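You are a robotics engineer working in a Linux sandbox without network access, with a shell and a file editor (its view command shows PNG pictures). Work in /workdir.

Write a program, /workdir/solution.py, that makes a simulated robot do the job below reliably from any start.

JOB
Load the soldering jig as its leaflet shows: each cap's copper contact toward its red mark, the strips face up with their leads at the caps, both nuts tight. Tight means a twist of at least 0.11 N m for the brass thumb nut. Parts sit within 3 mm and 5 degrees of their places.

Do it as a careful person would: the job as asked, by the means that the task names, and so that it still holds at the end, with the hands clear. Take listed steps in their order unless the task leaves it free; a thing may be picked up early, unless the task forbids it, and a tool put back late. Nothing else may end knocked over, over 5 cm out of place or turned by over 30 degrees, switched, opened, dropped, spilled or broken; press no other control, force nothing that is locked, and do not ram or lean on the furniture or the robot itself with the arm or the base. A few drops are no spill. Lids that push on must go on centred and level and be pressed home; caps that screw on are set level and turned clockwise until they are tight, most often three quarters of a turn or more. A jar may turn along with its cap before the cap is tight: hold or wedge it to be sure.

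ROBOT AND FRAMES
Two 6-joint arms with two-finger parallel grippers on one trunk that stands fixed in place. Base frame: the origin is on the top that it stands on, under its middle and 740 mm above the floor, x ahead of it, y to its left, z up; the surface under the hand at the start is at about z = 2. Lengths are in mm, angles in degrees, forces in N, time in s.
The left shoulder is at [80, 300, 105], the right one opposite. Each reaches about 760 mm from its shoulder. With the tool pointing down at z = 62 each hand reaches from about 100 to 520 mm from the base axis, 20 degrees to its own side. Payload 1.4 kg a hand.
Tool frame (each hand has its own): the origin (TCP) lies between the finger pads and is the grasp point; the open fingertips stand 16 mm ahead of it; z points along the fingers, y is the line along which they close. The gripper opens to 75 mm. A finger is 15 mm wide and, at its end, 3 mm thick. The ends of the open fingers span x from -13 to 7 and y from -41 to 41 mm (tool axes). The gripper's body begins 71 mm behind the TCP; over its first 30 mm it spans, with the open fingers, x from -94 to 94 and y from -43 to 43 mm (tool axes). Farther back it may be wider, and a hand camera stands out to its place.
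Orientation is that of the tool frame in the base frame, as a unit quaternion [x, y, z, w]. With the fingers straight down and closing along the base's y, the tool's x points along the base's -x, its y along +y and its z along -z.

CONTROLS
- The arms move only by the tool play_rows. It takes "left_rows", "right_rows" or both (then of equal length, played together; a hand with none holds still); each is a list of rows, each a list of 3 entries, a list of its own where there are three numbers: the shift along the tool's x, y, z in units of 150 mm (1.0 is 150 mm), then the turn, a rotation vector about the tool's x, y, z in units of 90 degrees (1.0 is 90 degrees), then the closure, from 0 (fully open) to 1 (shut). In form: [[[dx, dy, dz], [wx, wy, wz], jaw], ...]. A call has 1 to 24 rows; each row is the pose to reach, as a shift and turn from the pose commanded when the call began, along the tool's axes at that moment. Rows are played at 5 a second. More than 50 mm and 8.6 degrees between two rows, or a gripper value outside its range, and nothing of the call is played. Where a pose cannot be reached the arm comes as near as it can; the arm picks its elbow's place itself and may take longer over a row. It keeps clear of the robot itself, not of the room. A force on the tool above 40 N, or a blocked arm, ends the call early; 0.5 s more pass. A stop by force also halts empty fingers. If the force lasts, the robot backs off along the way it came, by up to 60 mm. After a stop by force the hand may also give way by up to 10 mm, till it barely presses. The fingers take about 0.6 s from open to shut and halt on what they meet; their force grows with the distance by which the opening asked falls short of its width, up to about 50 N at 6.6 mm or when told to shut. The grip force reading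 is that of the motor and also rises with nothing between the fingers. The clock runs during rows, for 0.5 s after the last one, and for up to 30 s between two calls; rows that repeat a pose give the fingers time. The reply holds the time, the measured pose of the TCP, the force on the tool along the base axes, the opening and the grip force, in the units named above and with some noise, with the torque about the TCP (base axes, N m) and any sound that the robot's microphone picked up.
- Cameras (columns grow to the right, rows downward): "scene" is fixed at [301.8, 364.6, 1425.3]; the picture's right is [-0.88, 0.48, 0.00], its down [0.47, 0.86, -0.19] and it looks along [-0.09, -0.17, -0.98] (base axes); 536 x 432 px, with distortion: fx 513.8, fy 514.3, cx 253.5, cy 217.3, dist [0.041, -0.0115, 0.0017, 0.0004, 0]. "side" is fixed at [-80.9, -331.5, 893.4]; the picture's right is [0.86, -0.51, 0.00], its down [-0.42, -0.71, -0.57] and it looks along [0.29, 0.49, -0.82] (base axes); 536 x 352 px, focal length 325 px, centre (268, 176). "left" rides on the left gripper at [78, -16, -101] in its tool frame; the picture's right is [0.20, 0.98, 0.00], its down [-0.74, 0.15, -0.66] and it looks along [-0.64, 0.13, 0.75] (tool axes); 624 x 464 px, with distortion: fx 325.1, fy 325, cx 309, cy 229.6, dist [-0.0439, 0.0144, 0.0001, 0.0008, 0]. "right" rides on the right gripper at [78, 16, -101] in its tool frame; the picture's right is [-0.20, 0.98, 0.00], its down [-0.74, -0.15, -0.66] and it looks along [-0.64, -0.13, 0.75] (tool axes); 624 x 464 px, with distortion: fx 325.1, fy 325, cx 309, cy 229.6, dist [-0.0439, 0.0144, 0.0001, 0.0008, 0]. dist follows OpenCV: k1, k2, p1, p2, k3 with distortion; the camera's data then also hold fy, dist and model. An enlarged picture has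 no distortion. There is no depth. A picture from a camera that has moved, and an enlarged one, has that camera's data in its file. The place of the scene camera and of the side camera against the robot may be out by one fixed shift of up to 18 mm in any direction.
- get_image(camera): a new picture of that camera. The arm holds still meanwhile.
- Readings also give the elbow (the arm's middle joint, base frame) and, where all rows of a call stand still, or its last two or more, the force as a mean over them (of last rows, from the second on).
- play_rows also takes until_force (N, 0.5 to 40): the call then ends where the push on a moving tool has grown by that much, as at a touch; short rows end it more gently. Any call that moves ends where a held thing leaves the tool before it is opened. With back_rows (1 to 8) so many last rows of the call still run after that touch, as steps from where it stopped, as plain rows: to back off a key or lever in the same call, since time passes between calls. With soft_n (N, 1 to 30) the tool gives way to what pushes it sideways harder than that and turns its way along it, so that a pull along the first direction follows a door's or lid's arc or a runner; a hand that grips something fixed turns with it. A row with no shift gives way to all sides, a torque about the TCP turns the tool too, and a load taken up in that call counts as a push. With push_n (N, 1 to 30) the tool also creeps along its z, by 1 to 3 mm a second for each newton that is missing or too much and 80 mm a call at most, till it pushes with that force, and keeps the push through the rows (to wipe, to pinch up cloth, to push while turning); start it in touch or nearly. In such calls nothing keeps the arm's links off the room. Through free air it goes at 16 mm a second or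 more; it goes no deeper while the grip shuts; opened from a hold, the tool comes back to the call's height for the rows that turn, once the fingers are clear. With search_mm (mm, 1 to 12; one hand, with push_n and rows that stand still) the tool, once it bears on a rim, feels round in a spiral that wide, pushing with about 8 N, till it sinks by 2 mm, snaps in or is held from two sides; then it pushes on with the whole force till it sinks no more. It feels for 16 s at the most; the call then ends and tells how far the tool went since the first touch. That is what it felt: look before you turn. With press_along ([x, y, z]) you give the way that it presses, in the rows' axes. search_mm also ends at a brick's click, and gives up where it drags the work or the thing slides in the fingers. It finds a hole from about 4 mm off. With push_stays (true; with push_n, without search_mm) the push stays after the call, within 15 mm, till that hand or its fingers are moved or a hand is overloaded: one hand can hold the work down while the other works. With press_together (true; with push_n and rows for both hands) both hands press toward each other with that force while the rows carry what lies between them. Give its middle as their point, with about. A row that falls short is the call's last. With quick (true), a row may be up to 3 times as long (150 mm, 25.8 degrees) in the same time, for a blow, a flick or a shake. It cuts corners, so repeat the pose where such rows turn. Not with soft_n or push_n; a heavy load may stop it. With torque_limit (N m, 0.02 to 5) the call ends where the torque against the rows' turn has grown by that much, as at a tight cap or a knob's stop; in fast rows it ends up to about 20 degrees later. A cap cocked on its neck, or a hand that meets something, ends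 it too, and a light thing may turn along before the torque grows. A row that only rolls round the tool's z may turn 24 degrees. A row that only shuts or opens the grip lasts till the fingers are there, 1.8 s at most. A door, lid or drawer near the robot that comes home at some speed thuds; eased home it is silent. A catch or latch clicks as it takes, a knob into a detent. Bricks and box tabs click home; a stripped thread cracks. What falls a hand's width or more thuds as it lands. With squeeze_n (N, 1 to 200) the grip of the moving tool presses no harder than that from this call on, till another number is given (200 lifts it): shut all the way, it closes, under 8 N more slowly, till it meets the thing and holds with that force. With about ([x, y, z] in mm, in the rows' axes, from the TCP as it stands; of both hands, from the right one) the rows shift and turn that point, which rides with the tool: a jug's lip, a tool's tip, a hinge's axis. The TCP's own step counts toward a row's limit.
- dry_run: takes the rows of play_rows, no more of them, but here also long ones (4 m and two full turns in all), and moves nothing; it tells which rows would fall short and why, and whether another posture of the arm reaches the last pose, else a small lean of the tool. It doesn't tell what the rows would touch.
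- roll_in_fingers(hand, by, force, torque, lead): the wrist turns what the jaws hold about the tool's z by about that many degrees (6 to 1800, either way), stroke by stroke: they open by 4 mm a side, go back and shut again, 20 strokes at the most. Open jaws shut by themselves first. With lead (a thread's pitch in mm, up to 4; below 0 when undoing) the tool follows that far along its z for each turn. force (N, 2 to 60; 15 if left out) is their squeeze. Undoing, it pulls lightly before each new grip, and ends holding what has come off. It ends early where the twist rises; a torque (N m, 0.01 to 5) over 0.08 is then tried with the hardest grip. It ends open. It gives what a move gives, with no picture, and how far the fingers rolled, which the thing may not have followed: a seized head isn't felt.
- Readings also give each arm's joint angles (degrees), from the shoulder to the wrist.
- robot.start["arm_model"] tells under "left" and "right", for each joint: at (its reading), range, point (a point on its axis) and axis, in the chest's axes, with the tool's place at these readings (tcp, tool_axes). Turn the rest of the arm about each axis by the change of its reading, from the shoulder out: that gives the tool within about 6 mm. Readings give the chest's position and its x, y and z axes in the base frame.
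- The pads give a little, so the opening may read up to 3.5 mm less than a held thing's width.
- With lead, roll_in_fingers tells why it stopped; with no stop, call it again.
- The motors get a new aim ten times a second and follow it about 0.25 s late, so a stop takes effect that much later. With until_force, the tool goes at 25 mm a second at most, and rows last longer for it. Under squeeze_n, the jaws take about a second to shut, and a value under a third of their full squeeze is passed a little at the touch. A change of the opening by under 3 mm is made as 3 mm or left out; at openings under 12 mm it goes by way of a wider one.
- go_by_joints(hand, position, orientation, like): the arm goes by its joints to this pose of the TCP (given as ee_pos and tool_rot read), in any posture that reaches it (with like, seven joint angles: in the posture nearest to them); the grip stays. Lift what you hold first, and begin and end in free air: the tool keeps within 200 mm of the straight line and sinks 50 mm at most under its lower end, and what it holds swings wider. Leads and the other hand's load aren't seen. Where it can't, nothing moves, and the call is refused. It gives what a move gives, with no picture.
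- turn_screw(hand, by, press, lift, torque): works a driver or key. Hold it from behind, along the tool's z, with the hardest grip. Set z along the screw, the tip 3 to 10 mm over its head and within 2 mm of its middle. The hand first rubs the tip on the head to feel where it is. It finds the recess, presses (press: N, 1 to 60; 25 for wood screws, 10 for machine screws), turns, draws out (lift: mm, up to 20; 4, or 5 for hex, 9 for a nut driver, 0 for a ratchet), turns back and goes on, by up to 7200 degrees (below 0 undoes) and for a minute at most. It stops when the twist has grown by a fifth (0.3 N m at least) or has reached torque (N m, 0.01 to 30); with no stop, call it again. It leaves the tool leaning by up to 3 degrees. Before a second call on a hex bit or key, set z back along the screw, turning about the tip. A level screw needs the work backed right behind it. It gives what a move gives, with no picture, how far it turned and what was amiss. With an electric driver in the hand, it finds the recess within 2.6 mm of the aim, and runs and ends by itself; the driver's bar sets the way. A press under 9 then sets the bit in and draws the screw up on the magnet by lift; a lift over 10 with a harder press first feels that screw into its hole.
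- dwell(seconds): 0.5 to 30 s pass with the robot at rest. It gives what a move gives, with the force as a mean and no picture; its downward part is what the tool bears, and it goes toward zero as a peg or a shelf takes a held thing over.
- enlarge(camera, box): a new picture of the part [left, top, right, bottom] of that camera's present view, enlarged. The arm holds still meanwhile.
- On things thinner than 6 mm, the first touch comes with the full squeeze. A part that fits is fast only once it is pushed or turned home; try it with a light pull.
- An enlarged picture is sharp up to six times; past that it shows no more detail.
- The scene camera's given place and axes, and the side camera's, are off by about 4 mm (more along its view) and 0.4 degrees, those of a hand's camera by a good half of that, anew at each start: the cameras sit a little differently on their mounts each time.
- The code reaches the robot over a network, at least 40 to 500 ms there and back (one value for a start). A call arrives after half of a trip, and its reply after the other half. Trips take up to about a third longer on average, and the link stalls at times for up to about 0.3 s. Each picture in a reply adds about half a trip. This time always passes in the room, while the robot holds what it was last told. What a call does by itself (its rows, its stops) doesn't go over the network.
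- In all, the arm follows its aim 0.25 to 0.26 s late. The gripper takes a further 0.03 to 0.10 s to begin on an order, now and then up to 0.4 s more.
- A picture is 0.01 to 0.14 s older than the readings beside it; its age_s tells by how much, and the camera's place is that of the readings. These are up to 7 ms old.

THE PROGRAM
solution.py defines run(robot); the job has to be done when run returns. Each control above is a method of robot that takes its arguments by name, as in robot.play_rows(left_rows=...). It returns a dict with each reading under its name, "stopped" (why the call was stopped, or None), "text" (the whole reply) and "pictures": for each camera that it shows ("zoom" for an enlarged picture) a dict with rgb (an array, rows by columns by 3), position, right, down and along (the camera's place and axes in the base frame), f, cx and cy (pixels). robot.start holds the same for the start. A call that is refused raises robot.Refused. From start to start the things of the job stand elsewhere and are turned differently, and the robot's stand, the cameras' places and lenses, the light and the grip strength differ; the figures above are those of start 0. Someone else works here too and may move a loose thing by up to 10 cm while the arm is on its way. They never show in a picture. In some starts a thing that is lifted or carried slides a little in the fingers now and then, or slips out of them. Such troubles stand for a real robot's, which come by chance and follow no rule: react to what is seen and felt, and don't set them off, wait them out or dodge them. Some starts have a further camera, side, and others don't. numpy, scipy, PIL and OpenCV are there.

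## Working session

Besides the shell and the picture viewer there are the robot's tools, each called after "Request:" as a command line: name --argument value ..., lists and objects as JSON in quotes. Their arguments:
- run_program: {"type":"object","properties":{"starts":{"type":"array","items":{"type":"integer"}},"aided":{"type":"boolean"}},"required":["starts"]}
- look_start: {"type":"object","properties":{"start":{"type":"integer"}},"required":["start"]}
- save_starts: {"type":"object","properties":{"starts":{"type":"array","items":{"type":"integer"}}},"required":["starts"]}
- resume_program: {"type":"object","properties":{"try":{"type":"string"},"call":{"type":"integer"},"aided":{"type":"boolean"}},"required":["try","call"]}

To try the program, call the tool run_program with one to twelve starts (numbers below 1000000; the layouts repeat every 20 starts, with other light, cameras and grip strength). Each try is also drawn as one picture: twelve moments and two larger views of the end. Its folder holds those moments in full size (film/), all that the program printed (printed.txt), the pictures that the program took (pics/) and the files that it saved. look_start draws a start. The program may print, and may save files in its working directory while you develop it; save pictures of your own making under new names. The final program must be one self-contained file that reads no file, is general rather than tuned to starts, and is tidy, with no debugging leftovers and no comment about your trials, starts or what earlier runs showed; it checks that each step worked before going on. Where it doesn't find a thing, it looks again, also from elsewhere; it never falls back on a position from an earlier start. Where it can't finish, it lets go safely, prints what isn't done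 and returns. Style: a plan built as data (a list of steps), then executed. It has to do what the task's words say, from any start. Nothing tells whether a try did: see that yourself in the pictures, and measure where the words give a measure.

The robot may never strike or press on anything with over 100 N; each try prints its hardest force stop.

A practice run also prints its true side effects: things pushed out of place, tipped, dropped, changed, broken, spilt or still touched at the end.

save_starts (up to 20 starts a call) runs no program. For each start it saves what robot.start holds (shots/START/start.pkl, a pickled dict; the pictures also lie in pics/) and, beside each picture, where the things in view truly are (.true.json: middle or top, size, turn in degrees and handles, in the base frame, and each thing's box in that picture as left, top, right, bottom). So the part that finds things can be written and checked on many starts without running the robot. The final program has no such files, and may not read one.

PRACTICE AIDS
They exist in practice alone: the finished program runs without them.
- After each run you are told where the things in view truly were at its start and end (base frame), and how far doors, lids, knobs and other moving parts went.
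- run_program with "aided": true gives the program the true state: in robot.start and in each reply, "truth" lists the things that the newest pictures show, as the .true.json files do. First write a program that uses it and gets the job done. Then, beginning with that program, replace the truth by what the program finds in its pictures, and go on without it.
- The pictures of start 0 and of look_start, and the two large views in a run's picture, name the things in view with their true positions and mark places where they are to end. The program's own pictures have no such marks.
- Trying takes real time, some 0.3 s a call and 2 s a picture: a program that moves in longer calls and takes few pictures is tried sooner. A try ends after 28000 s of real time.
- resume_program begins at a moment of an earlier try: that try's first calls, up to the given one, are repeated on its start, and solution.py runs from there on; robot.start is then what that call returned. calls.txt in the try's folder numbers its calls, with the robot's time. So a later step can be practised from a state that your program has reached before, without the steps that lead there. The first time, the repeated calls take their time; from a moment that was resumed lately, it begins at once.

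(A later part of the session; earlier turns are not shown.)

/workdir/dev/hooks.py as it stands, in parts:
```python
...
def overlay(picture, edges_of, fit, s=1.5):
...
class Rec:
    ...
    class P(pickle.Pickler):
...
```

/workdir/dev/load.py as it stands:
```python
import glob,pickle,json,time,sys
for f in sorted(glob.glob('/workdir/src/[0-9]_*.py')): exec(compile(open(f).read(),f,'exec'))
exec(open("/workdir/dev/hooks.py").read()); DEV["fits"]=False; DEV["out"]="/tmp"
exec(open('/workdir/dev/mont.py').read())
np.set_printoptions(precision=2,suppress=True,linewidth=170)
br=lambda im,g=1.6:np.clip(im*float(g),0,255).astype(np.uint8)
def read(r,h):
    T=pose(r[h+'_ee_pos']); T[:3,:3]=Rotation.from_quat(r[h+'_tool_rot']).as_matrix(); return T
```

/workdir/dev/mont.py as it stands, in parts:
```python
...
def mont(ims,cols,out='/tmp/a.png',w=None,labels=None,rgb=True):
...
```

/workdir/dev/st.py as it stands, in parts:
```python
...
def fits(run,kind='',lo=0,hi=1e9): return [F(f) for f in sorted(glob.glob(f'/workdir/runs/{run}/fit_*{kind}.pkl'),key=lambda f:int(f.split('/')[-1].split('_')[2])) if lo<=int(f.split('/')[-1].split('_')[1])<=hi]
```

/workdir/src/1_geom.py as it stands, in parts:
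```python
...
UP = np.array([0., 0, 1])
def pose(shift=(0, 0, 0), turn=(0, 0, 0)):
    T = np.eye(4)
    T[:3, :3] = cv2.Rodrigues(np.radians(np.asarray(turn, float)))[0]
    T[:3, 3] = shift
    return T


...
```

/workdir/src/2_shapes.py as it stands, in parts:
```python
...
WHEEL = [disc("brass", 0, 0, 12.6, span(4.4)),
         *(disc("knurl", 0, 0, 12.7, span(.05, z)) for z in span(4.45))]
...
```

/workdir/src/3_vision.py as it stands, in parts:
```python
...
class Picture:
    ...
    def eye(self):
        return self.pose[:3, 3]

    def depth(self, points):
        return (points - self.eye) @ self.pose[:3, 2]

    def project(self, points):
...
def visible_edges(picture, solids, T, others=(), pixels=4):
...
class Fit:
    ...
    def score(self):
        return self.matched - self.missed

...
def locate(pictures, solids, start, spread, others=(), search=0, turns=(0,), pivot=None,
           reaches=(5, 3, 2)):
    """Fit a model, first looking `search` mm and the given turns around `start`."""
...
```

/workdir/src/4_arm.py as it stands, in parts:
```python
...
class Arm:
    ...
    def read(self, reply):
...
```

View /tmp/a.png

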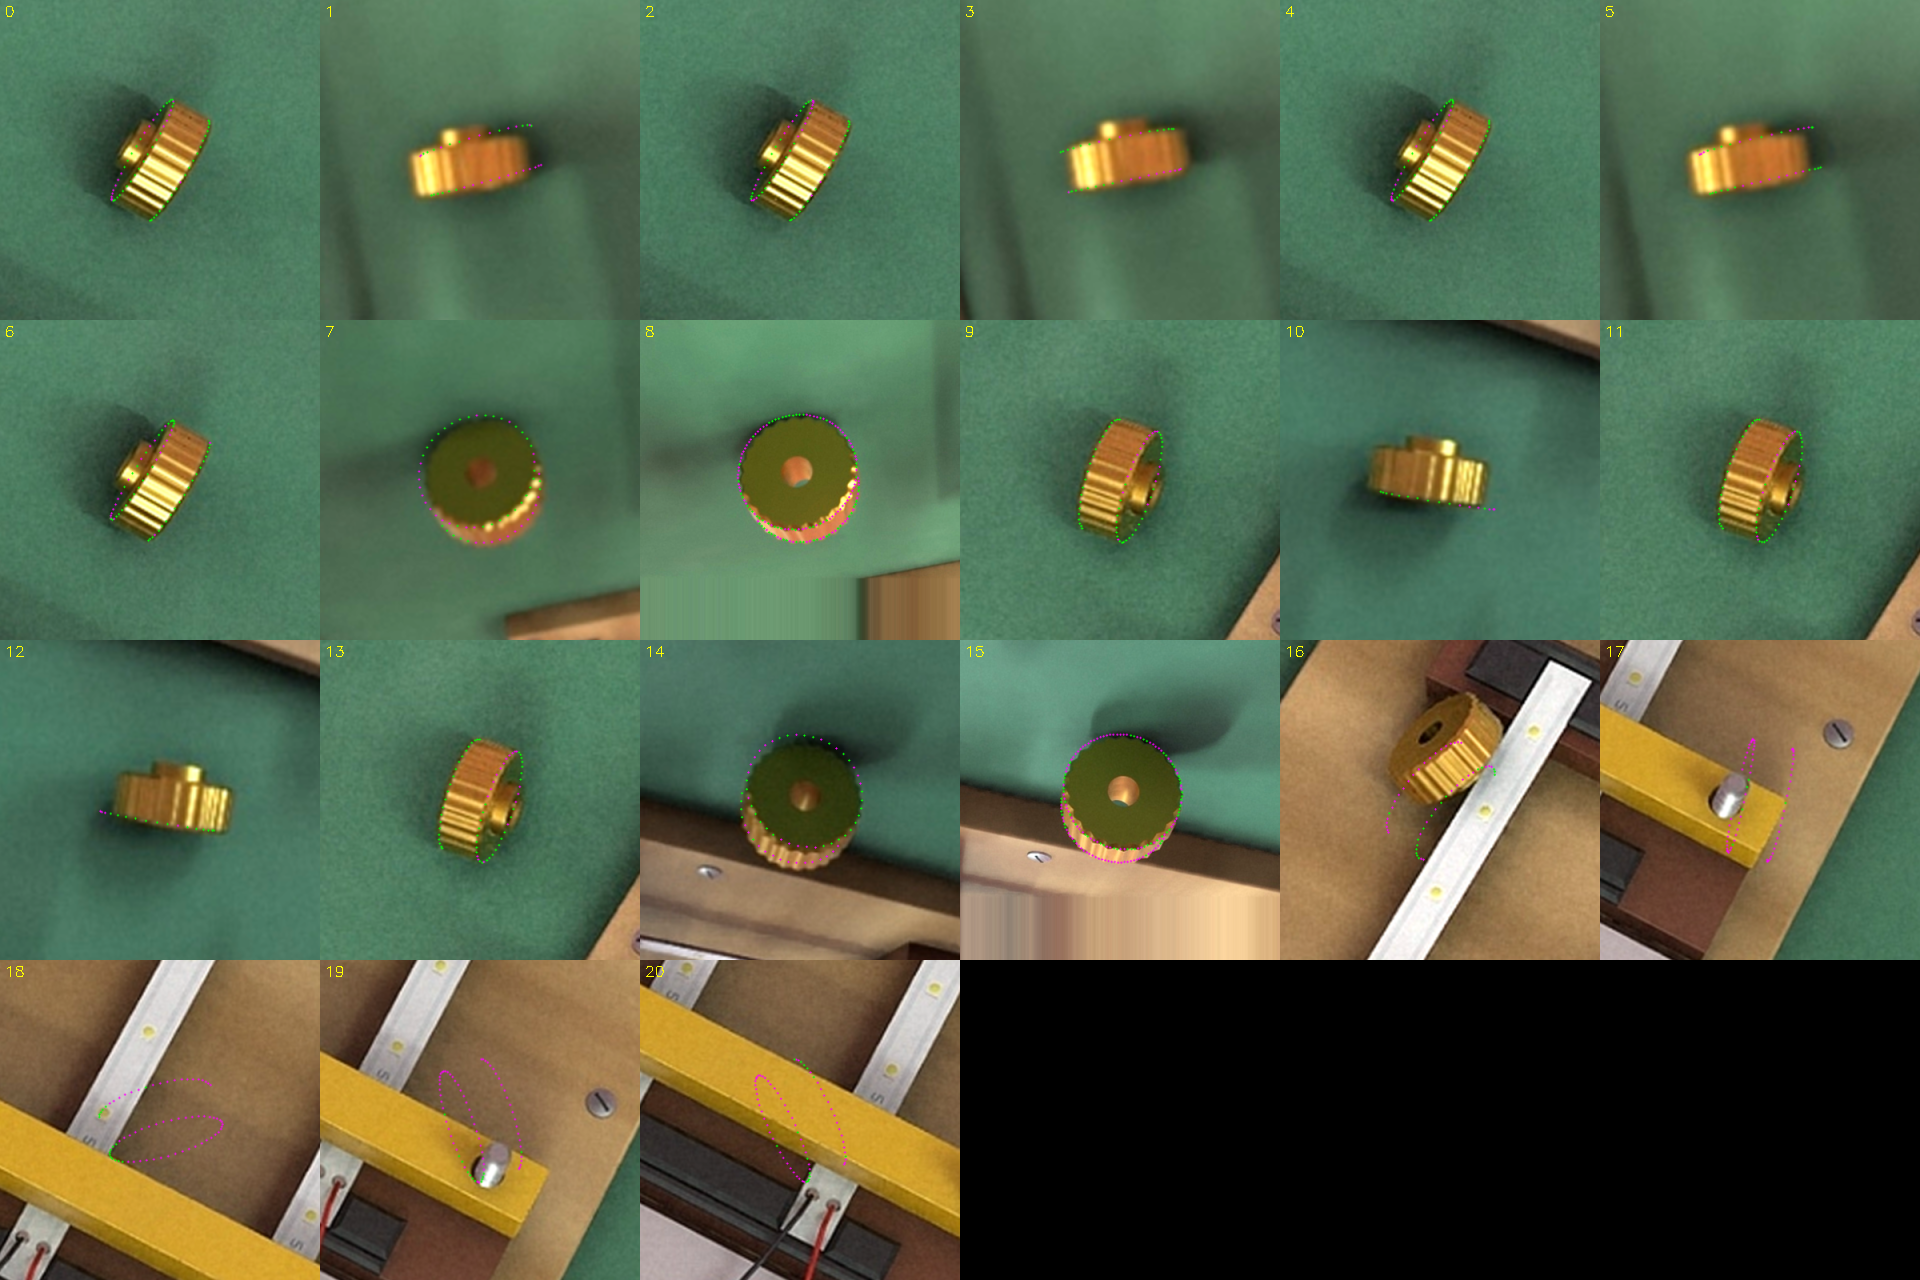

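```bash
cd /workdir; cat > /tmp/w/a.py <<'E'
exec(open('dev/st.py').read())
ims=[]
for f in [f for f in fits('034_start29','WHEEL') if f.pics[0].eye[2]>800 and (f.n<715 or f.n>900 or f.n==756)]+fits('033_start29','WHEEL',917,917):
    p=f.pics[0]; P=f.args['pivot']; res=[]; t=time.time()
    for a in (90,55,125,30,150):
        lie=pose(min(12.7,12.7*math.sin(math.radians(a))+6*abs(math.cos(math.radians(a))))*UP,(0,a,0))
        fit=locate([p],WHEEL,P@lie,(8,8,1.5,.3,6,10),f.args['others'],9,range(-80,91,15),P); res.append((fit.score(),a,fit))
    print(f.n,[(a,round(x.share,2),x.matched) for _,a,x in res],round(time.time()-t,1))
    fit=max(res,key=lambda r:r[2].share)[2]
    X=fit.pose[:3,3]; k=p.focal[0]/p.depth(X); sc=400/(70*k); print('   ',X)
    im=overlay(p,lambda p,T:visible_edges(p,WHEEL,T,f.args['others']),fit,sc); u,v=p.project(X)*sc
    ims.append(cv2.getRectSubPix(im,(400,400),(float(u),float(v))))
mont(ims,6,w=320)
E
OPENBLAS_NUM_THREADS=1 python3 /tmp/w/a.py
```

```text
706 [(90, 0.24, 17), (55, 0.14, 10), (125, 0.24, 17), (30, 0.21, 15), (150, 0.11, 8)] 0.6
    [310.16   4.19  53.13]
707 [(90, 0.32, 23), (55, 0.21, 15), (125, 0.26, 19), (30, 0.11, 8), (150, 0.17, 12)] 0.6
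    [333.01  79.54  53.45]
708 [(90, 0.22, 16), (55, 0.22, 16), (125, 0.13, 9), (30, 0.14, 10), (150, 0.16, 11)] 0.6
    [328.42  56.92  53.33]
709 [(90, 0.23, 16), (55, 0.14, 9), (125, 0.18, 13), (30, 0.14, 10), (150, 0.24, 17)] 0.6
    [333.38  25.37  52.25]
710 [(90, 0.34, 25), (55, 0.19, 14), (125, 0.3, 21), (30, 0.17, 12), (150, 0.24, 17)] 0.6
    [332.86  44.43  53.44]
711 [(90, 0.38, 26), (55, 0.24, 17), (125, 0.23, 16), (30, 0.23, 16), (150, 0.31, 20)] 0.6
    [332.47 238.84  53.39]
712 [(90, 0.39, 27), (55, 0.39, 27), (125, 0.13, 9), (30, 0.16, 11), (150, 0.14, 10)] 0.6
    [ 367.79 -155.21   36.59]
713 [(90, 0.21, 15), (55, 0.11, 8), (125, 0.07, 5), (30, 0.16, 11), (150, 0.11, 8)] 0.6
    [ 273.68 -188.08   36.58]
714 [(90, 0.5, 23), (55, 0.16, 11), (125, 0.09, 6), (30, 0.06, 4), (150, 0.04, 3)] 0.6
    [375.55 -10.3   26.71]
756 [(90, 0.64, 41), (55, 0.35, 23), (125, 0.32, 21), (30, 0.26, 17), (150, 0.28, 18)] 0.6
    [ 438.26 -156.1    14.7 ]
908 [(90, 0.7, 46), (55, 0.34, 22), (125, 0.36, 24), (30, 0.45, 29), (150, 0.4, 26)] 0.6
    [363.83 343.24  14.77]
936 [(90, 0.48, 28), (55, 0.32, 21), (125, 0.41, 24), (30, 0.35, 21), (150, 0.33, 16)] 0.6
    [414.37 264.3   26.76]
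938 [(90, 0.22, 14), (55, 0.1, 7), (125, 0.18, 13), (30, 0.13, 9), (150, 0.15, 11)] 0.6
    [307.34   4.03  53.16]
939 [(90, 0.26, 19), (55, 0.19, 14), (125, 0.19, 14), (30, 0.28, 20), (150, 0.15, 11)] 0.5
    [328.04  88.2   52.25]
941 [(90, 0.24, 17), (55, 0.15, 11), (125, 0.16, 11), (30, 0.1, 7), (150, 0.1, 7)] 0.5
    [322.94  21.75  53.36]
942 [(90, 0.14, 10), (55, 0.32, 23), (125, 0.22, 16), (30, 0.17, 12), (150, 0.18, 13)] 0.5
    [325.59  51.98  53.39]
917 [(90, 0.34, 23), (55, 0.34, 23), (125, 0.37, 25), (30, 0.25, 17), (150, 0.28, 19)] 0.5
    [280.7  328.97  14.58]
```

View /tmp/a.png

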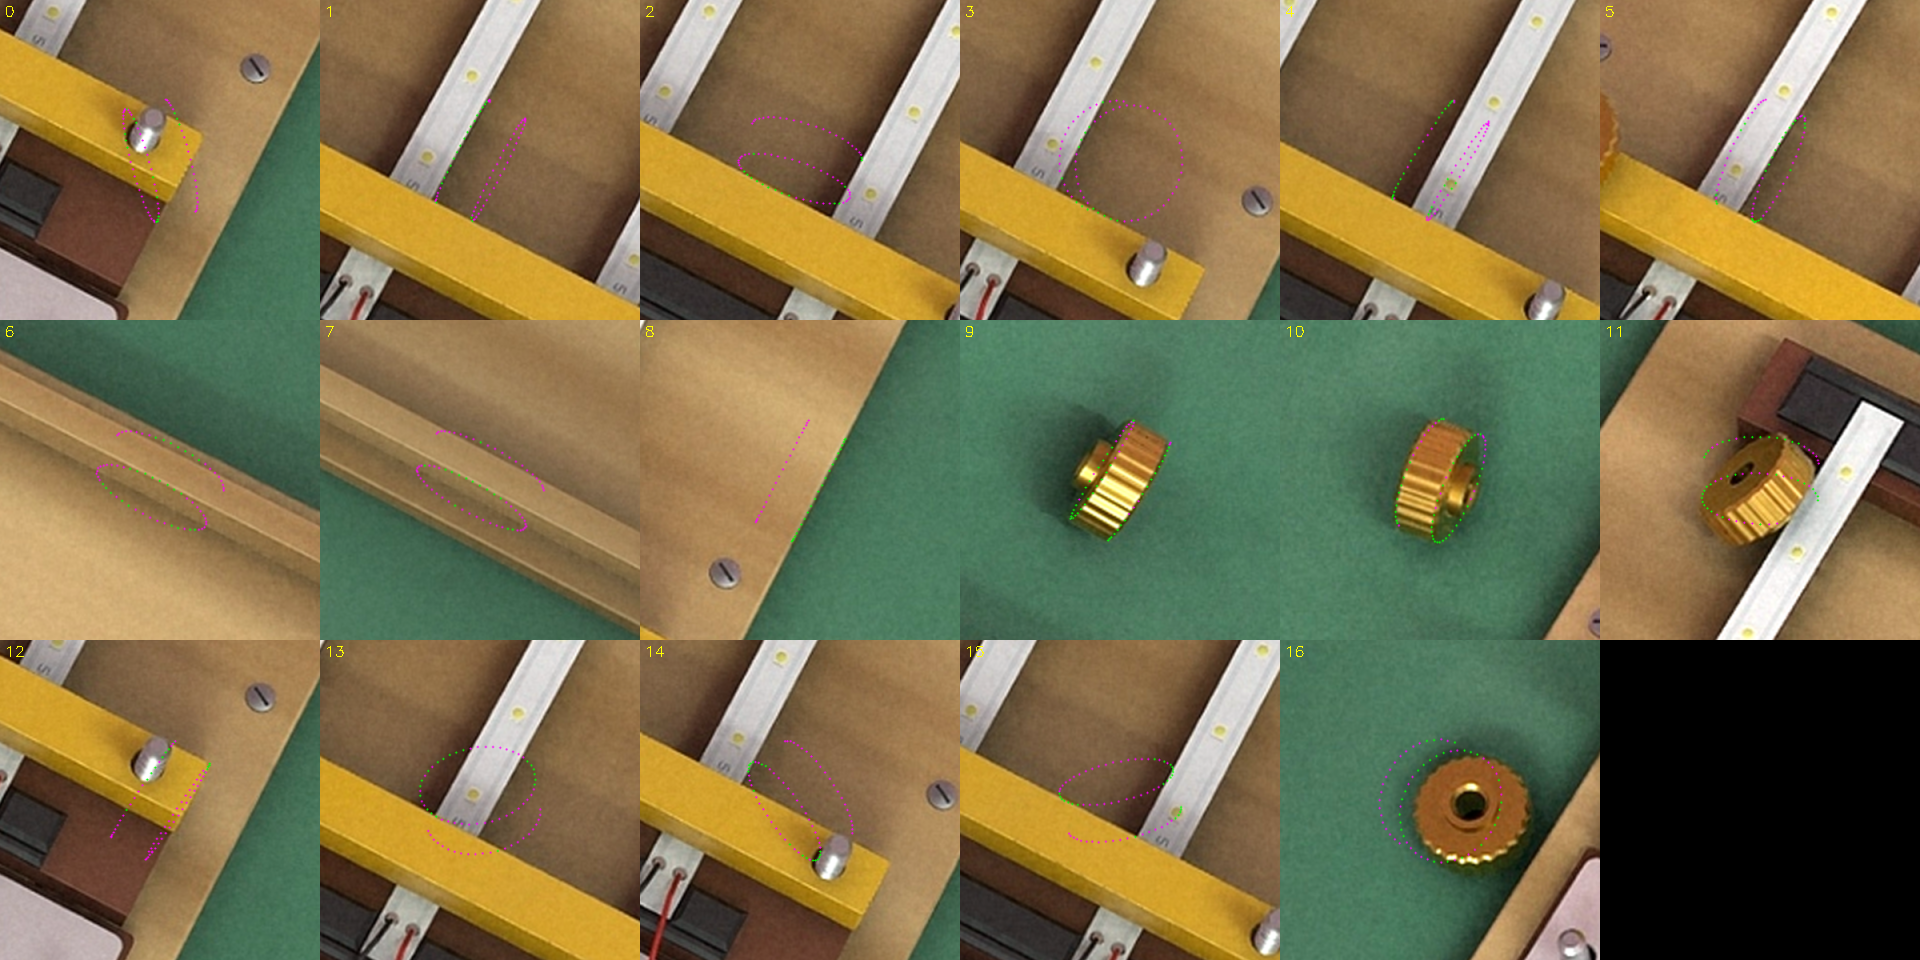

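```bash
cd /workdir && wc -l src/*.py && cat build.py && cat src/1_geom.py src/2_shapes.py
```

```text
   85 src/1_geom.py
  124 src/2_shapes.py
  340 src/3_vision.py
  317 src/4_arm.py
  350 src/5_parts.py
  250 src/6_plan.py
  371 src/7_skills.py
  159 src/8_run.py
 1996 total
"""build.py [experiment.py] [state_NNN.pkl] -> dev build;  build.py final -> tidy build"""
import glob,sys,re,base64,zlib
src=''.join(open(f).read() for f in sorted(glob.glob('/workdir/src/[0-9]_*.py')))
if sys.argv[1:]==['final']:
    src=''.join(l for l in src.splitlines(True) if not l.rstrip().endswith('#DBG')).rstrip()+'\n'
else:
    src+='\n'+open('/workdir/dev/hooks.py').read()+'\n'+''.join(open(f).read() for f in sys.argv[1:] if f.endswith('.py'))
    for f in sys.argv[1:]:
        if f.endswith('.pkl'):
            src+='\nSTATE.append((%d, %r))\n'%(int(re.findall(r'\d+',f)[-1]),base64.b64encode(zlib.compress(open(f,'rb').read())))
compile(src,'solution.py','exec'); open('/workdir/solution.py','w').write(src); print(len(src.splitlines()),'lines')
"""Load the soldering jig: caps, keeper plate, strips, pressure bar and nuts.

The scene camera gives the layout. Each arm calibrates itself on the jig with its own
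camera, and every part is measured again before it is taken, while it is held and after
it is let go. Lengths are in mm, angles in degrees, poses are 4 x 4 matrices.
"""
import contextlib
import functools
import itertools
import math
from dataclasses import dataclass, replace

import cv2
import numpy as np
from numpy.linalg import inv, norm
from scipy.optimize import least_squares
from scipy.spatial.transform import Rotation


class Trouble(Exception):
    """A step did not go as planned."""


class NoWay(Trouble):
    """A move was not begun, since nothing leads there safely."""


class Stopped(Trouble):
    """The robot ended a move early."""


# ---------------------------------------------------------------------------- geometry

UP = np.array([0., 0, 1])


def pose(shift=(0, 0, 0), turn=(0, 0, 0)):
    T = np.eye(4)
    T[:3, :3] = cv2.Rodrigues(np.radians(np.asarray(turn, float)))[0]
    T[:3, 3] = shift
    return T


def flat(x=0, y=0, z=0, yaw=0):
    return pose((x, y, z), (0, 0, yaw))


def raised(T, height):
    return flat(z=height) @ T


def turn_of(T):
    return np.degrees(Rotation.from_matrix(T[:3, :3]).as_rotvec())


def yaw_of(T):
    return math.degrees(math.atan2(T[1, 0], T[0, 0]))


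def tilt_of(T):
    return math.degrees(math.acos(min(1, T[2, 2])))


def levelled(T):
    return flat(*T[:3, 3], yaw_of(T))


def apply(T, points):
    return np.asarray(points, float) @ T[:3, :3].T + T[:3, 3]


def unit(v):
    return v / (norm(v, axis=-1, keepdims=True) + 1e-9)


def grid(xs, ys, zs):
    return np.array(list(itertools.product(xs, ys, zs)), float)


def hand_pose(tip, yaw=0, pitch=0, lean=0):
    """Fingers down, camera toward -x before the yaw; a positive pitch lowers the camera."""
    return (flat(*tip, yaw) @ pose(turn=(0, -pitch, 0)) @ pose(turn=(lean, 0, 0))
            @ np.diag([-1., 1, -1, 1]))


# ------------------------------------------------------------------------------ shapes

COLOURS = dict(
    mat=(58, 85, 65), table=(135, 120, 115), wood=(144, 102, 61), rail=(80, 45, 34),
    red=(155, 35, 29), black=(39, 35, 34), steel=(160, 135, 132), blue=(36, 68, 135),
    copper=(115, 62, 48), navy=(22, 44, 92), white=(195, 180, 178), led=(190, 170, 80),
    yellow=(180, 125, 32), brass=(170, 105, 42), knurl=(55, 62, 18), hole=(35, 28, 12),
    paper=(190, 180, 170), dim_brass=(95, 58, 20))
LOG_COLOURS = {name: np.log(np.array(rgb) + 12.) for name, rgb in COLOURS.items()}
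# Things lie on the mat or on the table, and brass mirrors either the light or the gripper.
LOOKS = (dict(LOG_COLOURS, ground=LOG_COLOURS["mat"]),
         dict(LOG_COLOURS, ground=LOG_COLOURS["table"], brass=LOG_COLOURS["dim_brass"]))


@dataclass
class Solid:
    """An upright box (half sizes) or cylinder (radius), perhaps with round holes."""
    colour: str
    centre: tuple
    half: tuple
    radius: float
    z: tuple
    holes: tuple = ()
    sharp: bool = True      # whether its outline is good for measuring

    def shifted(self, shift):
        return replace(self, centre=self.centre + shift[:2], z=self.z + shift[2])

    def padded(self, margin):
        return replace(self, radius=self.radius + margin, z=np.add(self.z, span(margin)))


def box(colour, x, y, z, **more):
    return Solid(colour, (sum(x) / 2, sum(y) / 2), (abs(x[1] - x[0]) / 2, abs(y[1] - y[0]) / 2),
                 0, z, **more)


def disc(colour, x, y, radius, z, **more):
    return Solid(colour, (x, y), (0, 0), radius, z, **more)


def span(half, middle=0):
    return middle - half, middle + half


def footprint(solids):
    """Length and width of a model's main body."""
    return 2 * (np.array(solids[0].half) + solids[0].radius)


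# The jig's origin is on the table under its middle pocket; the red marks are toward -x.
LANE_PITCH = 52
LANES = [LANE_PITCH * i for i in (2, 1, 0, -1, -2)]
MAT_TOP, BOARD_TOP, RACK_TOP, RAIL_TOP, PIN_TOP, STUD_TOP = 2, 14, 24, 25, 33, 57.7
BAR_TOP, THREAD_TOP, THREAD_LEAD = 40.6, 46.2, 1.
PIN_Y, STUD_X, STUD_Y = 138, 54, 135
TEETH = np.reshape([124.1, *(y + s * 5.5 for y in LANES for s in (1, -1)), -124.1], (-1, 2))
JIG = [
    box("wood", (-39.8, 201.5), span(159.8), (MAT_TOP, BOARD_TOP)),
    box("rail", (-29.2, 25), span(150), (BOARD_TOP, 16.4), holes=[(0, y, 21.35) for y in LANES]),
    box("rail", (25, 63.8), span(146), (BOARD_TOP, RAIL_TOP)),
    box("rail", (164.2, 185.8), span(132), (BOARD_TOP, RAIL_TOP)),
    box("black", (28.4, 29.6), span(124.1), (RAIL_TOP, 27.7)),
    box("black", (180.4, 183.9), span(124.1), (RAIL_TOP, 27.7)),
    box("paper", (189, 199), span(100), (BOARD_TOP, 14.1), sharp=False),
    *(box("black", x, y, (RAIL_TOP, 27)) for x in ((29.6, 40), (168, 180.4)) for y in TEETH),
    *(box("red", (-37.1, -31.1), span(5, y), (BOARD_TOP, 14.1)) for y in LANES),
    *(disc("steel", 0, s * PIN_Y, 2.5, (16.4, PIN_TOP), sharp=False) for s in (1, -1)),
    *(disc("steel", STUD_X, s * STUD_Y, 3, (RAIL_TOP, STUD_TOP), sharp=False) for s in (1, -1))]

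# Each part has its origin in its underside and, in its seat, the axes of the jig.
CAP = [
    disc("blue", 0, 0, 20.9, (0, 1.7)),
    disc("blue", 0, 0, 19.9, (1.7, 3.5)),
    box("navy", span(6.3), span(13), (1.7, 12.25), sharp=False),
    box("blue", span(6.3), span(13), (12.25, 12.3)),
    disc("navy", 0, 0, 17.8, (3.5, 3.55), sharp=False),
    box("copper", (-14.5, -9.6), span(6.1), (3.9, 4.2)),
    box("steel", (13.8, 14.5), (-8.2, .7), (4, 4.3)),
    *(box("copper", (s * .1, s * 3), (-s * 9.35, -s * 13.3), (12.3, 12.35)) for s in (1, -1))]
PLATE = [
    box("steel", (-36, 22), span(148), (0, 1.5),
        holes=[(0, y, 17.35) for y in LANES] + [(0, s * PIN_Y, 3.55) for s in (1, -1)]),
    box("black", (-34.2, -24.2), span(29.6), (1.5, 21.5))]
STRIP = [
    box("white", span(75), span(5.32), (1.55, 1.6)),
    *(disc("led", x, 0, 1.3, (2.2, 2.3)) for x in (-30, -8, 14, 36, 58)),
    box("red", (-100, -76), (-8, -5), (3, 4), sharp=False),
    box("black", (-100, -76), (5, 8), (3, 4), sharp=False)]
BAR = [
    box("yellow", span(7), span(147), (0, 14)),
    *(disc("hole", 0, s * STUD_Y, 3.6, (14, 14.05)) for s in (1, -1))]
BAR_HOLES = [replace(BAR[0], sharp=False), *BAR[1:]]
NUT = [
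    disc("knurl", 0, 0, 12.7, (0, 12.9), sharp=False),
    disc("brass", 0, 0, 12.6, (12.9, 13)),
    disc("hole", 0, 0, 3.2, (13, 13.05))]
HELD_NUT = [disc("hole", 0, 0, 12.8, (4, 12.6))]      # its top mirrors the gripper
UPTURNED_NUT = [*(s.shifted(-4 * UP) for s in NUT[:2]), NUT[2]]
# On its rim a nut has its collar toward x. The wheel is its true shape, the boxes a rough one.
NUT_ON_RIM = [box("knurl", span(4.5), span(12.7), (0, 22)), box("brass", span(4.5), span(11), (22, 26))]
WHEEL = [disc("brass", 0, 0, 12.6, span(4.4)),
         *(disc("knurl", 0, 0, 12.7, span(.05, z)) for z in span(4.45))]
WHEEL_ON_RIM = pose(12.7 * UP, (0, 90, 0))
RACK = [
    box("wood", (-64, 57), span(80), (MAT_TOP, 8)),
    *(box("wood", span(4, x), span(76), (8, RACK_TOP)) for x in (-51, 45))]

# The leaflet stands like a tent; its origin is the middle of its front foot.
LEAFLET_WIDTH, LEAFLET_DEPTH, LEAFLET_HEIGHT, LEAFLET_RIDGE = 420, 193, 265, 135
LEAFLET, LEAFLET_CORE = (
    [box("paper", (LEAFLET_RIDGE * i / 12 - margin, LEAFLET_DEPTH + margin),
         span(LEAFLET_WIDTH / 2 + margin + 2), (0, LEAFLET_HEIGHT * (i + 1) / 12 + margin - 3))
     for i in range(12)] for margin in (8, -15))
# Keep-out zones: the robot's own post and feet, and all that stands beyond the jig's mat.
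ROBOT = [disc("black", 0, 0, 50, (0, 900)), *(disc("black", 60, s * 300, 55, (0, 170)) for s in (1, -1))]
NEIGHBOURS = [
    box("black", (195, 500), (483, 900), (0, 102)),
    box("black", (-15, 500), (-500, -900), (0, 40)),
    box("black", (10, 500), (-680, -900), (0, 170)),
    box("black", (240, 500), (-490, -900), (0, 275)),
    box("black", (470, 600), span(900), (0, 900))]
```

```bash
cd /workdir && cat src/3_vision.py
```

```text
# ------------------------------------------------------------------------------ vision

NEAR, FAR = (10, 6, 4, 2), (24, 18, 13, 9, 6, 4, 2)     # pixels to look for an edge, round by round


def colour_evidence(log, colour):
    """From 0 where the colour surely is not to 1 where it is; shade counts less than hue."""
    change = log - LOG_COLOURS[colour].astype(np.float32)
    light = change.mean(-1)
    return np.exp(-(((change - light[..., None]) ** 2).sum(-1) / .25 ** 2 + (light / .45) ** 2) / 2)


class Picture:
    """An image with its camera's pose; `hidden` marks the pixels that the gripper covers."""

    def __init__(self, data):
        self.rgb = np.asarray(data["rgb"])
        self.pose = np.eye(4)
        axes = np.column_stack([data["right"], data["down"], data["along"]])
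        self.pose[:3, :3] = Rotation.from_matrix(axes).as_matrix()
        self.pose[:3, 3] = data["position"]
        self.focal = np.array([data["f"], data.get("fy", data["f"])])
        self.middle = np.array([data["cx"], data["cy"]])
        self.dist = data.get("dist", np.zeros(5))
        self.size = np.array(self.rgb.shape[1::-1])
        self.hidden = np.zeros(self.rgb.shape[:2], np.uint8)
        self.log = np.log(cv2.GaussianBlur(self.rgb.astype(np.float32), (0, 0), .6) + 12)
        coarse = self.log[::4, ::4]
        red, green, blue = coarse.transpose(2, 0, 1)
        mat = coarse[(green > red + .12) & (green > blue + .03)]
        self.cast = np.float32(np.median(mat, 0) - LOG_COLOURS["mat"] if len(mat) > 100 else 0)

    @property
    def eye(self):
        return self.pose[:3, 3]

    def depth(self, points):
        return (points - self.eye) @ self.pose[:3, 2]

    def project(self, points):
        d = (points - self.eye) @ self.pose[:3, :3]
        x, y = (d[..., i] / np.maximum(d[..., 2], 1e-3) for i in (0, 1))
        k1, k2, p1, p2, k3 = self.dist
        r = np.minimum(x * x + y * y, 2.5)
        g = 1 + r * (k1 + r * (k2 + r * k3))
        return self.middle + self.focal * np.stack(
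            [x * g + 2 * p1 * x * y + p2 * (r + 2 * x * x),
             y * g + p1 * (r + 2 * y * y) + 2 * p2 * x * y], -1)

    def shows(self, points):
        uv = self.project(points)
        inside = ((uv > 3) & (uv < self.size - 4)).all(-1) & (self.depth(points) > 20)
        u, v = uv[inside].astype(int).T
        inside[inside] = self.hidden[v, u] == 0
        return inside

    def cover(self, cloud):
        """Hide what lies behind these balls (x, y, z, radius)."""
        radii = (cloud[:, 3] + 8) * self.focal[0] / self.depth(cloud[:, :3])
        for (u, v), radius in zip(self.project(cloud[:, :3]), radii):
            cv2.circle(self.hidden, (int(u), int(v)), int(radius), 1, -1)

    def box_around(self, points):
        """A box to enlarge, in the picture's own proportions, that holds these points."""
        uv = self.project(np.asarray(points, float))
        half = self.size / 2 * np.clip((np.ptp(uv, axis=0) / self.size).max(), 1 / 6, 1)
        middle = np.clip((uv.min(0) + uv.max(0)) / 2, half, self.size - half)
        return [int(v) for v in (*(middle - half), *(middle + half))]

    def sample(self, image, uv):
        uv = uv.astype(np.float32)
        return cv2.remap(image, uv[..., 0], uv[..., 1], cv2.INTER_LINEAR,
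                         borderMode=cv2.BORDER_REPLICATE)

    def colours(self, points):
        """Logarithms of the colours at these points, freed of the picture's cast."""
        return self.sample(self.log, self.project(points)[None])[0] - self.cast


def ray_hits(solid, eye, rays):
    """How far along each ray the solid is met (infinity for a miss)."""
    def slab(i, low, high):
        step = np.where(abs(rays[:, i]) < 1e-9, 1e-9, rays[:, i])
        a, b = (low - eye[i]) / step, (high - eye[i]) / step
        return np.minimum(a, b), np.maximum(a, b)

    def tube(x, y, radius):
        e = eye[:2] - (x, y)
        a, b = (rays[:, :2] ** 2).sum(1) + 1e-12, rays[:, :2] @ e
        root = np.sqrt(np.maximum(b * b - a * (e @ e - radius ** 2), 0))
        return (-b - root) / a, (-b + root) / a

    spans = [slab(2, *solid.z)]
    if solid.radius:
        spans.append(tube(*solid.centre, solid.radius))
    else:
        spans += [slab(i, *span(solid.half[i], solid.centre[i])) for i in (0, 1)]
    near, far = np.max([s[0] for s in spans], 0), np.min([s[1] for s in spans], 0)
    for hole in solid.holes:
        a, b = tube(*hole)
        near = np.where((a < near) & (near < b), b, near)
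    return np.where((near < far) & (near > 0), near, np.inf)


def first_hits(bodies, eye, rays):
    """Index and distance of the first solid on each ray; the last index is the ground."""
    reach = [ray_hits(solid, apply(inv(T), eye), rays @ T[:3, :3])
             for solids, T in bodies for solid in solids] + [np.full(len(rays), 1e6)]
    return np.argmin(reach, 0), np.min(reach, 0)


def outline(solid, eye, step):
    """Points on the solid's outline as seen from the eye, with their outward normals."""
    points, normals = [], []
    if not solid.radius:
        for n in np.array([(1, 0), (0, 1), (-1, 0), (0, -1)]):
            along = n[::-1] * solid.half
            t = np.linspace(-1, 1, max(2, int(2 * norm(along) / step)) + 2)[1:-1, None]
            points.append(solid.centre + n * solid.half + t * along)
            normals.append(np.tile(n, (len(t), 1)))
    rims = [(*solid.centre, solid.radius, 1)] if solid.radius else []
    for x, y, radius, sign in rims + [(*hole, -1) for hole in solid.holes]:
        a = np.linspace(0, 2 * np.pi, max(10, int(6.3 * radius / step)), endpoint=False)
        ring = np.column_stack([np.cos(a), np.sin(a)])
        points.append((x, y) + radius * ring)
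        normals.append(sign * ring)
    points, normals = np.vstack(points), np.vstack(normals)
    facing = ((eye[:2] - points) * normals).sum(1) > 0
    levels = np.where(facing == (eye[2] > solid.z[0]), *solid.z)
    return np.c_[points, levels], np.c_[normals, np.zeros(len(points))]


@dataclass
class Edges:
    """Edge points of a model in one picture and the changes of colour expected across them."""
    points: np.ndarray      # in the model's frame
    uv: np.ndarray
    normals: np.ndarray     # in the picture, pointing outward
    changes: np.ndarray     # one alternative for each of the looks


def visible_edges(picture, solids, T, others=(), pixels=4):
    eye = apply(inv(T), picture.eye)
    step = pixels * norm(eye) / picture.focal[0]
    parts = [(i, *outline(s, eye, step)) for i, s in enumerate(solids) if s.sharp]
    owner = np.concatenate([np.full(len(p), i) for i, p, _ in parts])
    points, normals = (np.vstack([part[k] for part in parts]) for k in (1, 2))
    shown = picture.shows(apply(T, points))
    owner, points, normals = owner[shown], points[shown], normals[shown]

    world, rays = apply(T, points), apply(T, points) - picture.eye
    tangents = np.cross((0, 0, 1), normals) @ T[:3, :3].T
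    outward = unit(np.cross(rays, tangents))
    outward *= np.sign((outward * (normals @ T[:3, :3].T)).sum(1))[:, None]
    uv, depth = picture.project(world), picture.depth(world)
    across = unit(picture.project(world + .1 * tangents) - uv)[:, ::-1] * (1, -1)
    across *= np.sign((across * (picture.project(world + .1 * outward) - uv)).sum(1))[:, None]

    bodies = [(solids, T), *others]
    aside = outward * (1.5 * depth / picture.focal[0])[:, None]
    index, reach = first_hits(bodies, picture.eye, np.vstack([rays - aside, rays + aside]))
    inner, outer = np.split(index, 2)
    names = [s.colour for body, _ in bodies for s in body]
    tints = np.array([[look[name] for name in names + ["ground"]] for look in LOOKS])
    changes = (tints[:, outer] - tints[:, inner]).transpose(1, 0, 2)
    good = ((inner == owner) & (norm(changes[:, 0], axis=1) > .1)
            & (np.split(reach, 2)[1] > 1 - 4 / depth))
    return Edges(points[good], uv[good], across[good], unit(changes[good]))


def match_edges(picture, edges, reach):
    """Offset in pixels from each edge point to the edge in the image, and whether one is there."""
    steps = np.arange(-reach - 2, reach + 2.1, .5)
    line = edges.uv[:, None] + steps[:, None] * edges.normals[:, None]
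    beside = (edges.normals[:, ::-1] * (1, -1))[:, None]
    profile = sum(picture.sample(picture.log, line + k * beside) for k in (-1.5, 0, 1.5)) / 3
    change = profile[:, 6:] - profile[:, :-6]
    strength = np.einsum("nsc,nkc->nsk", change, edges.changes).max(2)
    peak = strength > .55 * (norm(change, axis=2) + .03)
    peak[:, [0, -1]] = False
    peak[:, 1:-1] &= (strength[:, 1:-1] >= strength[:, :-2]) & (strength[:, 1:-1] > strength[:, 2:])
    score = peak * np.minimum(strength, .35 + .3 * strength) * np.exp(-.6 * (steps[3:-3] / reach) ** 2)
    rows, best = np.arange(len(score)), score.argmax(1).clip(1, score.shape[1] - 2)
    found = (score[rows, best] > 0) & (strength[rows, best] > .12)

    window = np.exp(profile[rows[:, None], best[:, None] + np.arange(-1, 8)])
    rise = window[:, -1] - window[:, 0]
    share = ((window - window[:, :1]) * rise[:, None]).sum((1, 2)) / ((rise ** 2).sum(1) + 1e-6)
    return steps[best + 3] + np.clip(2.25 - share / 2, -1, 1), found


@dataclass
class Fit:
    pose: np.ndarray
    matched: int = 0        # edge points that were found, and those that were not
    missed: int = 1

    @property
    def share(self):
        return self.matched / (self.matched + self.missed)

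    def score(self):
        return self.matched - self.missed

    def good(self, share=.5, count=25):
        return self.share >= share and self.matched >= count


def fit_edges(pictures, edges_of, start, guess, pivot, spread, reaches):
    """The pose near `guess` that lays a model's edges on those in the pictures.

    It is tied to `start` by `spread`, the likely shifts and turns in the axes of `pivot`.
    """
    spread, carried = np.asarray(spread, float), inv(pivot) @ start
    change = inv(pivot) @ guess @ inv(carried)
    x = np.r_[change[:3, 3], turn_of(change)]

    def moved(x):
        return pivot @ pose(x[:3], x[3:]) @ carried

    for reach in reaches:
        pairs, expected = [], 0
        for picture in pictures:
            edges = edges_of(picture, moved(x))
            if len(edges.uv):
                offset, found = match_edges(picture, edges, reach)
                target = edges.uv + offset[:, None] * edges.normals
                pairs.append((picture, edges.points[found], target[found], edges.normals[found]))
                expected += len(found)
        if not pairs:
            return Fit(start)

        def misses(x):
            return np.concatenate([((p.project(apply(moved(x), X)) - target) * n).sum(1)
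                                   for p, X, target, n in pairs])

        for i in range(4):
            r = misses(x)
            J = np.column_stack([(misses(x + 1e-3 * e) - r) / 1e-3 for e in np.eye(6)])
            w = 1 / (1 + (r / max(.5, reach / (3 + 1.5 * i))) ** 2) ** 2
            x = x - np.linalg.solve(J.T @ (J * w[:, None]) + np.diag(spread ** -2),
                                    J.T @ (w * r) + x / spread ** 2)
    scale = np.concatenate([p.focal[0] / p.depth(apply(start, X)) for p, X, _, _ in pairs])
    matched = int((abs(misses(x)) < np.maximum(1.2, .35 * scale)).sum())
    return Fit(moved(x), matched, expected - matched)


def slide_edges(picture, edges_of, poses, reach):
    """The best of the given poses, and the same shifted by up to `reach` px to fit the picture."""
    smooth = cv2.GaussianBlur(picture.log, (0, 0), 1.3)
    stride = 1 if reach < 16 else 2
    slopes = np.dstack([cv2.copyMakeBorder(cv2.Sobel(smooth, -1, *d) / 8, *[reach] * 4, 0)
                        for d in ((1, 0), (0, 1))])
    best, choice = -np.inf, (poses[0], poses[0])
    for T in poses:
        edges = edges_of(picture, T)
        if not len(edges.uv):
            continue
        weights = np.einsum("nd,nkc->ndck", edges.normals, edges.changes).reshape(-1, 6, 2)
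        votes = sum(
            (slopes[v:v + 2 * reach + 1:stride, u:u + 2 * reach + 1:stride] @ w).max(2).clip(-.02, .06)
            for (u, v), w in zip(edges.uv.round().astype(int), weights.astype(np.float32)))
        if votes.max() > best:
            shift = np.array(np.unravel_index(votes.argmax(), votes.shape))[::-1] * stride - reach
            depth = picture.depth(apply(T, edges.points)).mean()
            best, choice = votes.max(), (T, pose(picture.pose[:3, :2] @ (shift * depth / picture.focal)) @ T)
    return choice


def locate(pictures, solids, start, spread, others=(), search=0, turns=(0,), pivot=None,
           reaches=(5, 3, 2)):
    """Fit a model, first looking `search` mm and the given turns around `start`."""
    def edges_of(picture, T, pixels=4):
        return visible_edges(picture, solids, T, others, pixels)

    first_start = start  #DBG
    guess, pivot = start, start if pivot is None else pivot
    if search:
        first = pictures[0]
        reach = int(search * first.focal[0] / norm(first.eye - start[:3, 3])) + 2
        start, guess = slide_edges(first, lambda p, T: edges_of(p, T, 7),
                                   [pivot @ flat(yaw=a) @ inv(pivot) @ start for a in turns], reach)
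    fit = fit_edges(pictures, edges_of, start, guess, pivot, spread, reaches)
    dev_fit(pictures, edges_of, fit, solids, dict(start=first_start, spread=spread, others=others, search=search, turns=turns, pivot=pivot, reaches=reaches))  #DBG
    return fit


def best_lane(pictures, solids, fit, spread, others, pivot=None):
    """A row of holes also fits one hole off, so try the neighbouring places too."""
    fits = [locate(pictures, solids, fit.pose @ flat(y=y), spread, others, pivot=pivot, reaches=NEAR)
            for y in (-LANE_PITCH, 0, LANE_PITCH)]
    return max([fit, *(other for other in fits if other.matched > fit.matched / 2)], key=Fit.score)


class TopView:
    """Pictures laid onto a level plane, with the mat's colour as the reference for the rest."""

    def __init__(self, pictures, frame, corners, height, cell):
        self.frame, self.cell, self.corner = frame, cell, np.array(corners)[:, 0]
        x, y = np.meshgrid(*(np.arange(*ends, cell) for ends in corners))
        points = apply(frame, np.dstack([x, y, np.full(x.shape, height)]))
        self.log = np.zeros((*x.shape, 3), np.float32)
        self.known = np.zeros(x.shape, bool)
        for picture in pictures:
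            shown = picture.shows(points) & ~self.known
            self.log[shown] = (picture.sample(picture.log, picture.project(points)) - picture.cast)[shown]
            self.known |= shown

    def evidence(self, colour):
        return colour_evidence(self.log, colour) * self.known

    def find(self, solids, colours, turns, count):
        """The best (score, pose) where the model's colours show inside and not around it."""
        radius = int((max(norm(np.abs(s.centre) + s.half) + s.radius for s in solids) + 10) / self.cell)
        axis = self.cell * np.arange(-radius, radius + 1)
        index, _ = first_hits([(solids, np.eye(4))], 1e5 * UP, grid(axis, axis, [-1e5]))
        names = np.array([s.colour for s in solids] + [""])[index].reshape(len(axis), -1).T
        ring = cv2.getStructuringElement(cv2.MORPH_ELLIPSE, (2 * round(7 / self.cell) + 1,) * 2)
        layers = []
        for colour in colours:
            inside = (names == colour).astype(np.float32)
            around = cv2.dilate(inside, ring) - inside
            layers.append((self.evidence(colour), inside / inside.sum() - around / around.sum()))
        best, yaws = np.full(self.known.shape, -1.), np.zeros(self.known.shape)
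        for yaw in turns:
            turn = cv2.getRotationMatrix2D((radius, radius), -float(yaw), 1)
            score = np.mean([cv2.filter2D(image, -1, cv2.warpAffine(mask, turn, mask.shape), borderType=0)
                             for image, mask in layers], 0)
            yaws[score > best] = yaw
            best = np.maximum(best, score)
        found = []
        for _ in range(count):
            row, col = np.unravel_index(best.argmax(), best.shape)
            place = flat(*self.corner + self.cell * np.array([col, row]), 0, yaws[row, col])
            found.append((best[row, col], self.frame @ place))
            body = cv2.boxPoints(((float(col), float(row)), footprint(solids) / self.cell + 4, yaws[row, col]))
            cv2.fillConvexPoly(best, body.round().astype(np.int32), -1)
        return found
```

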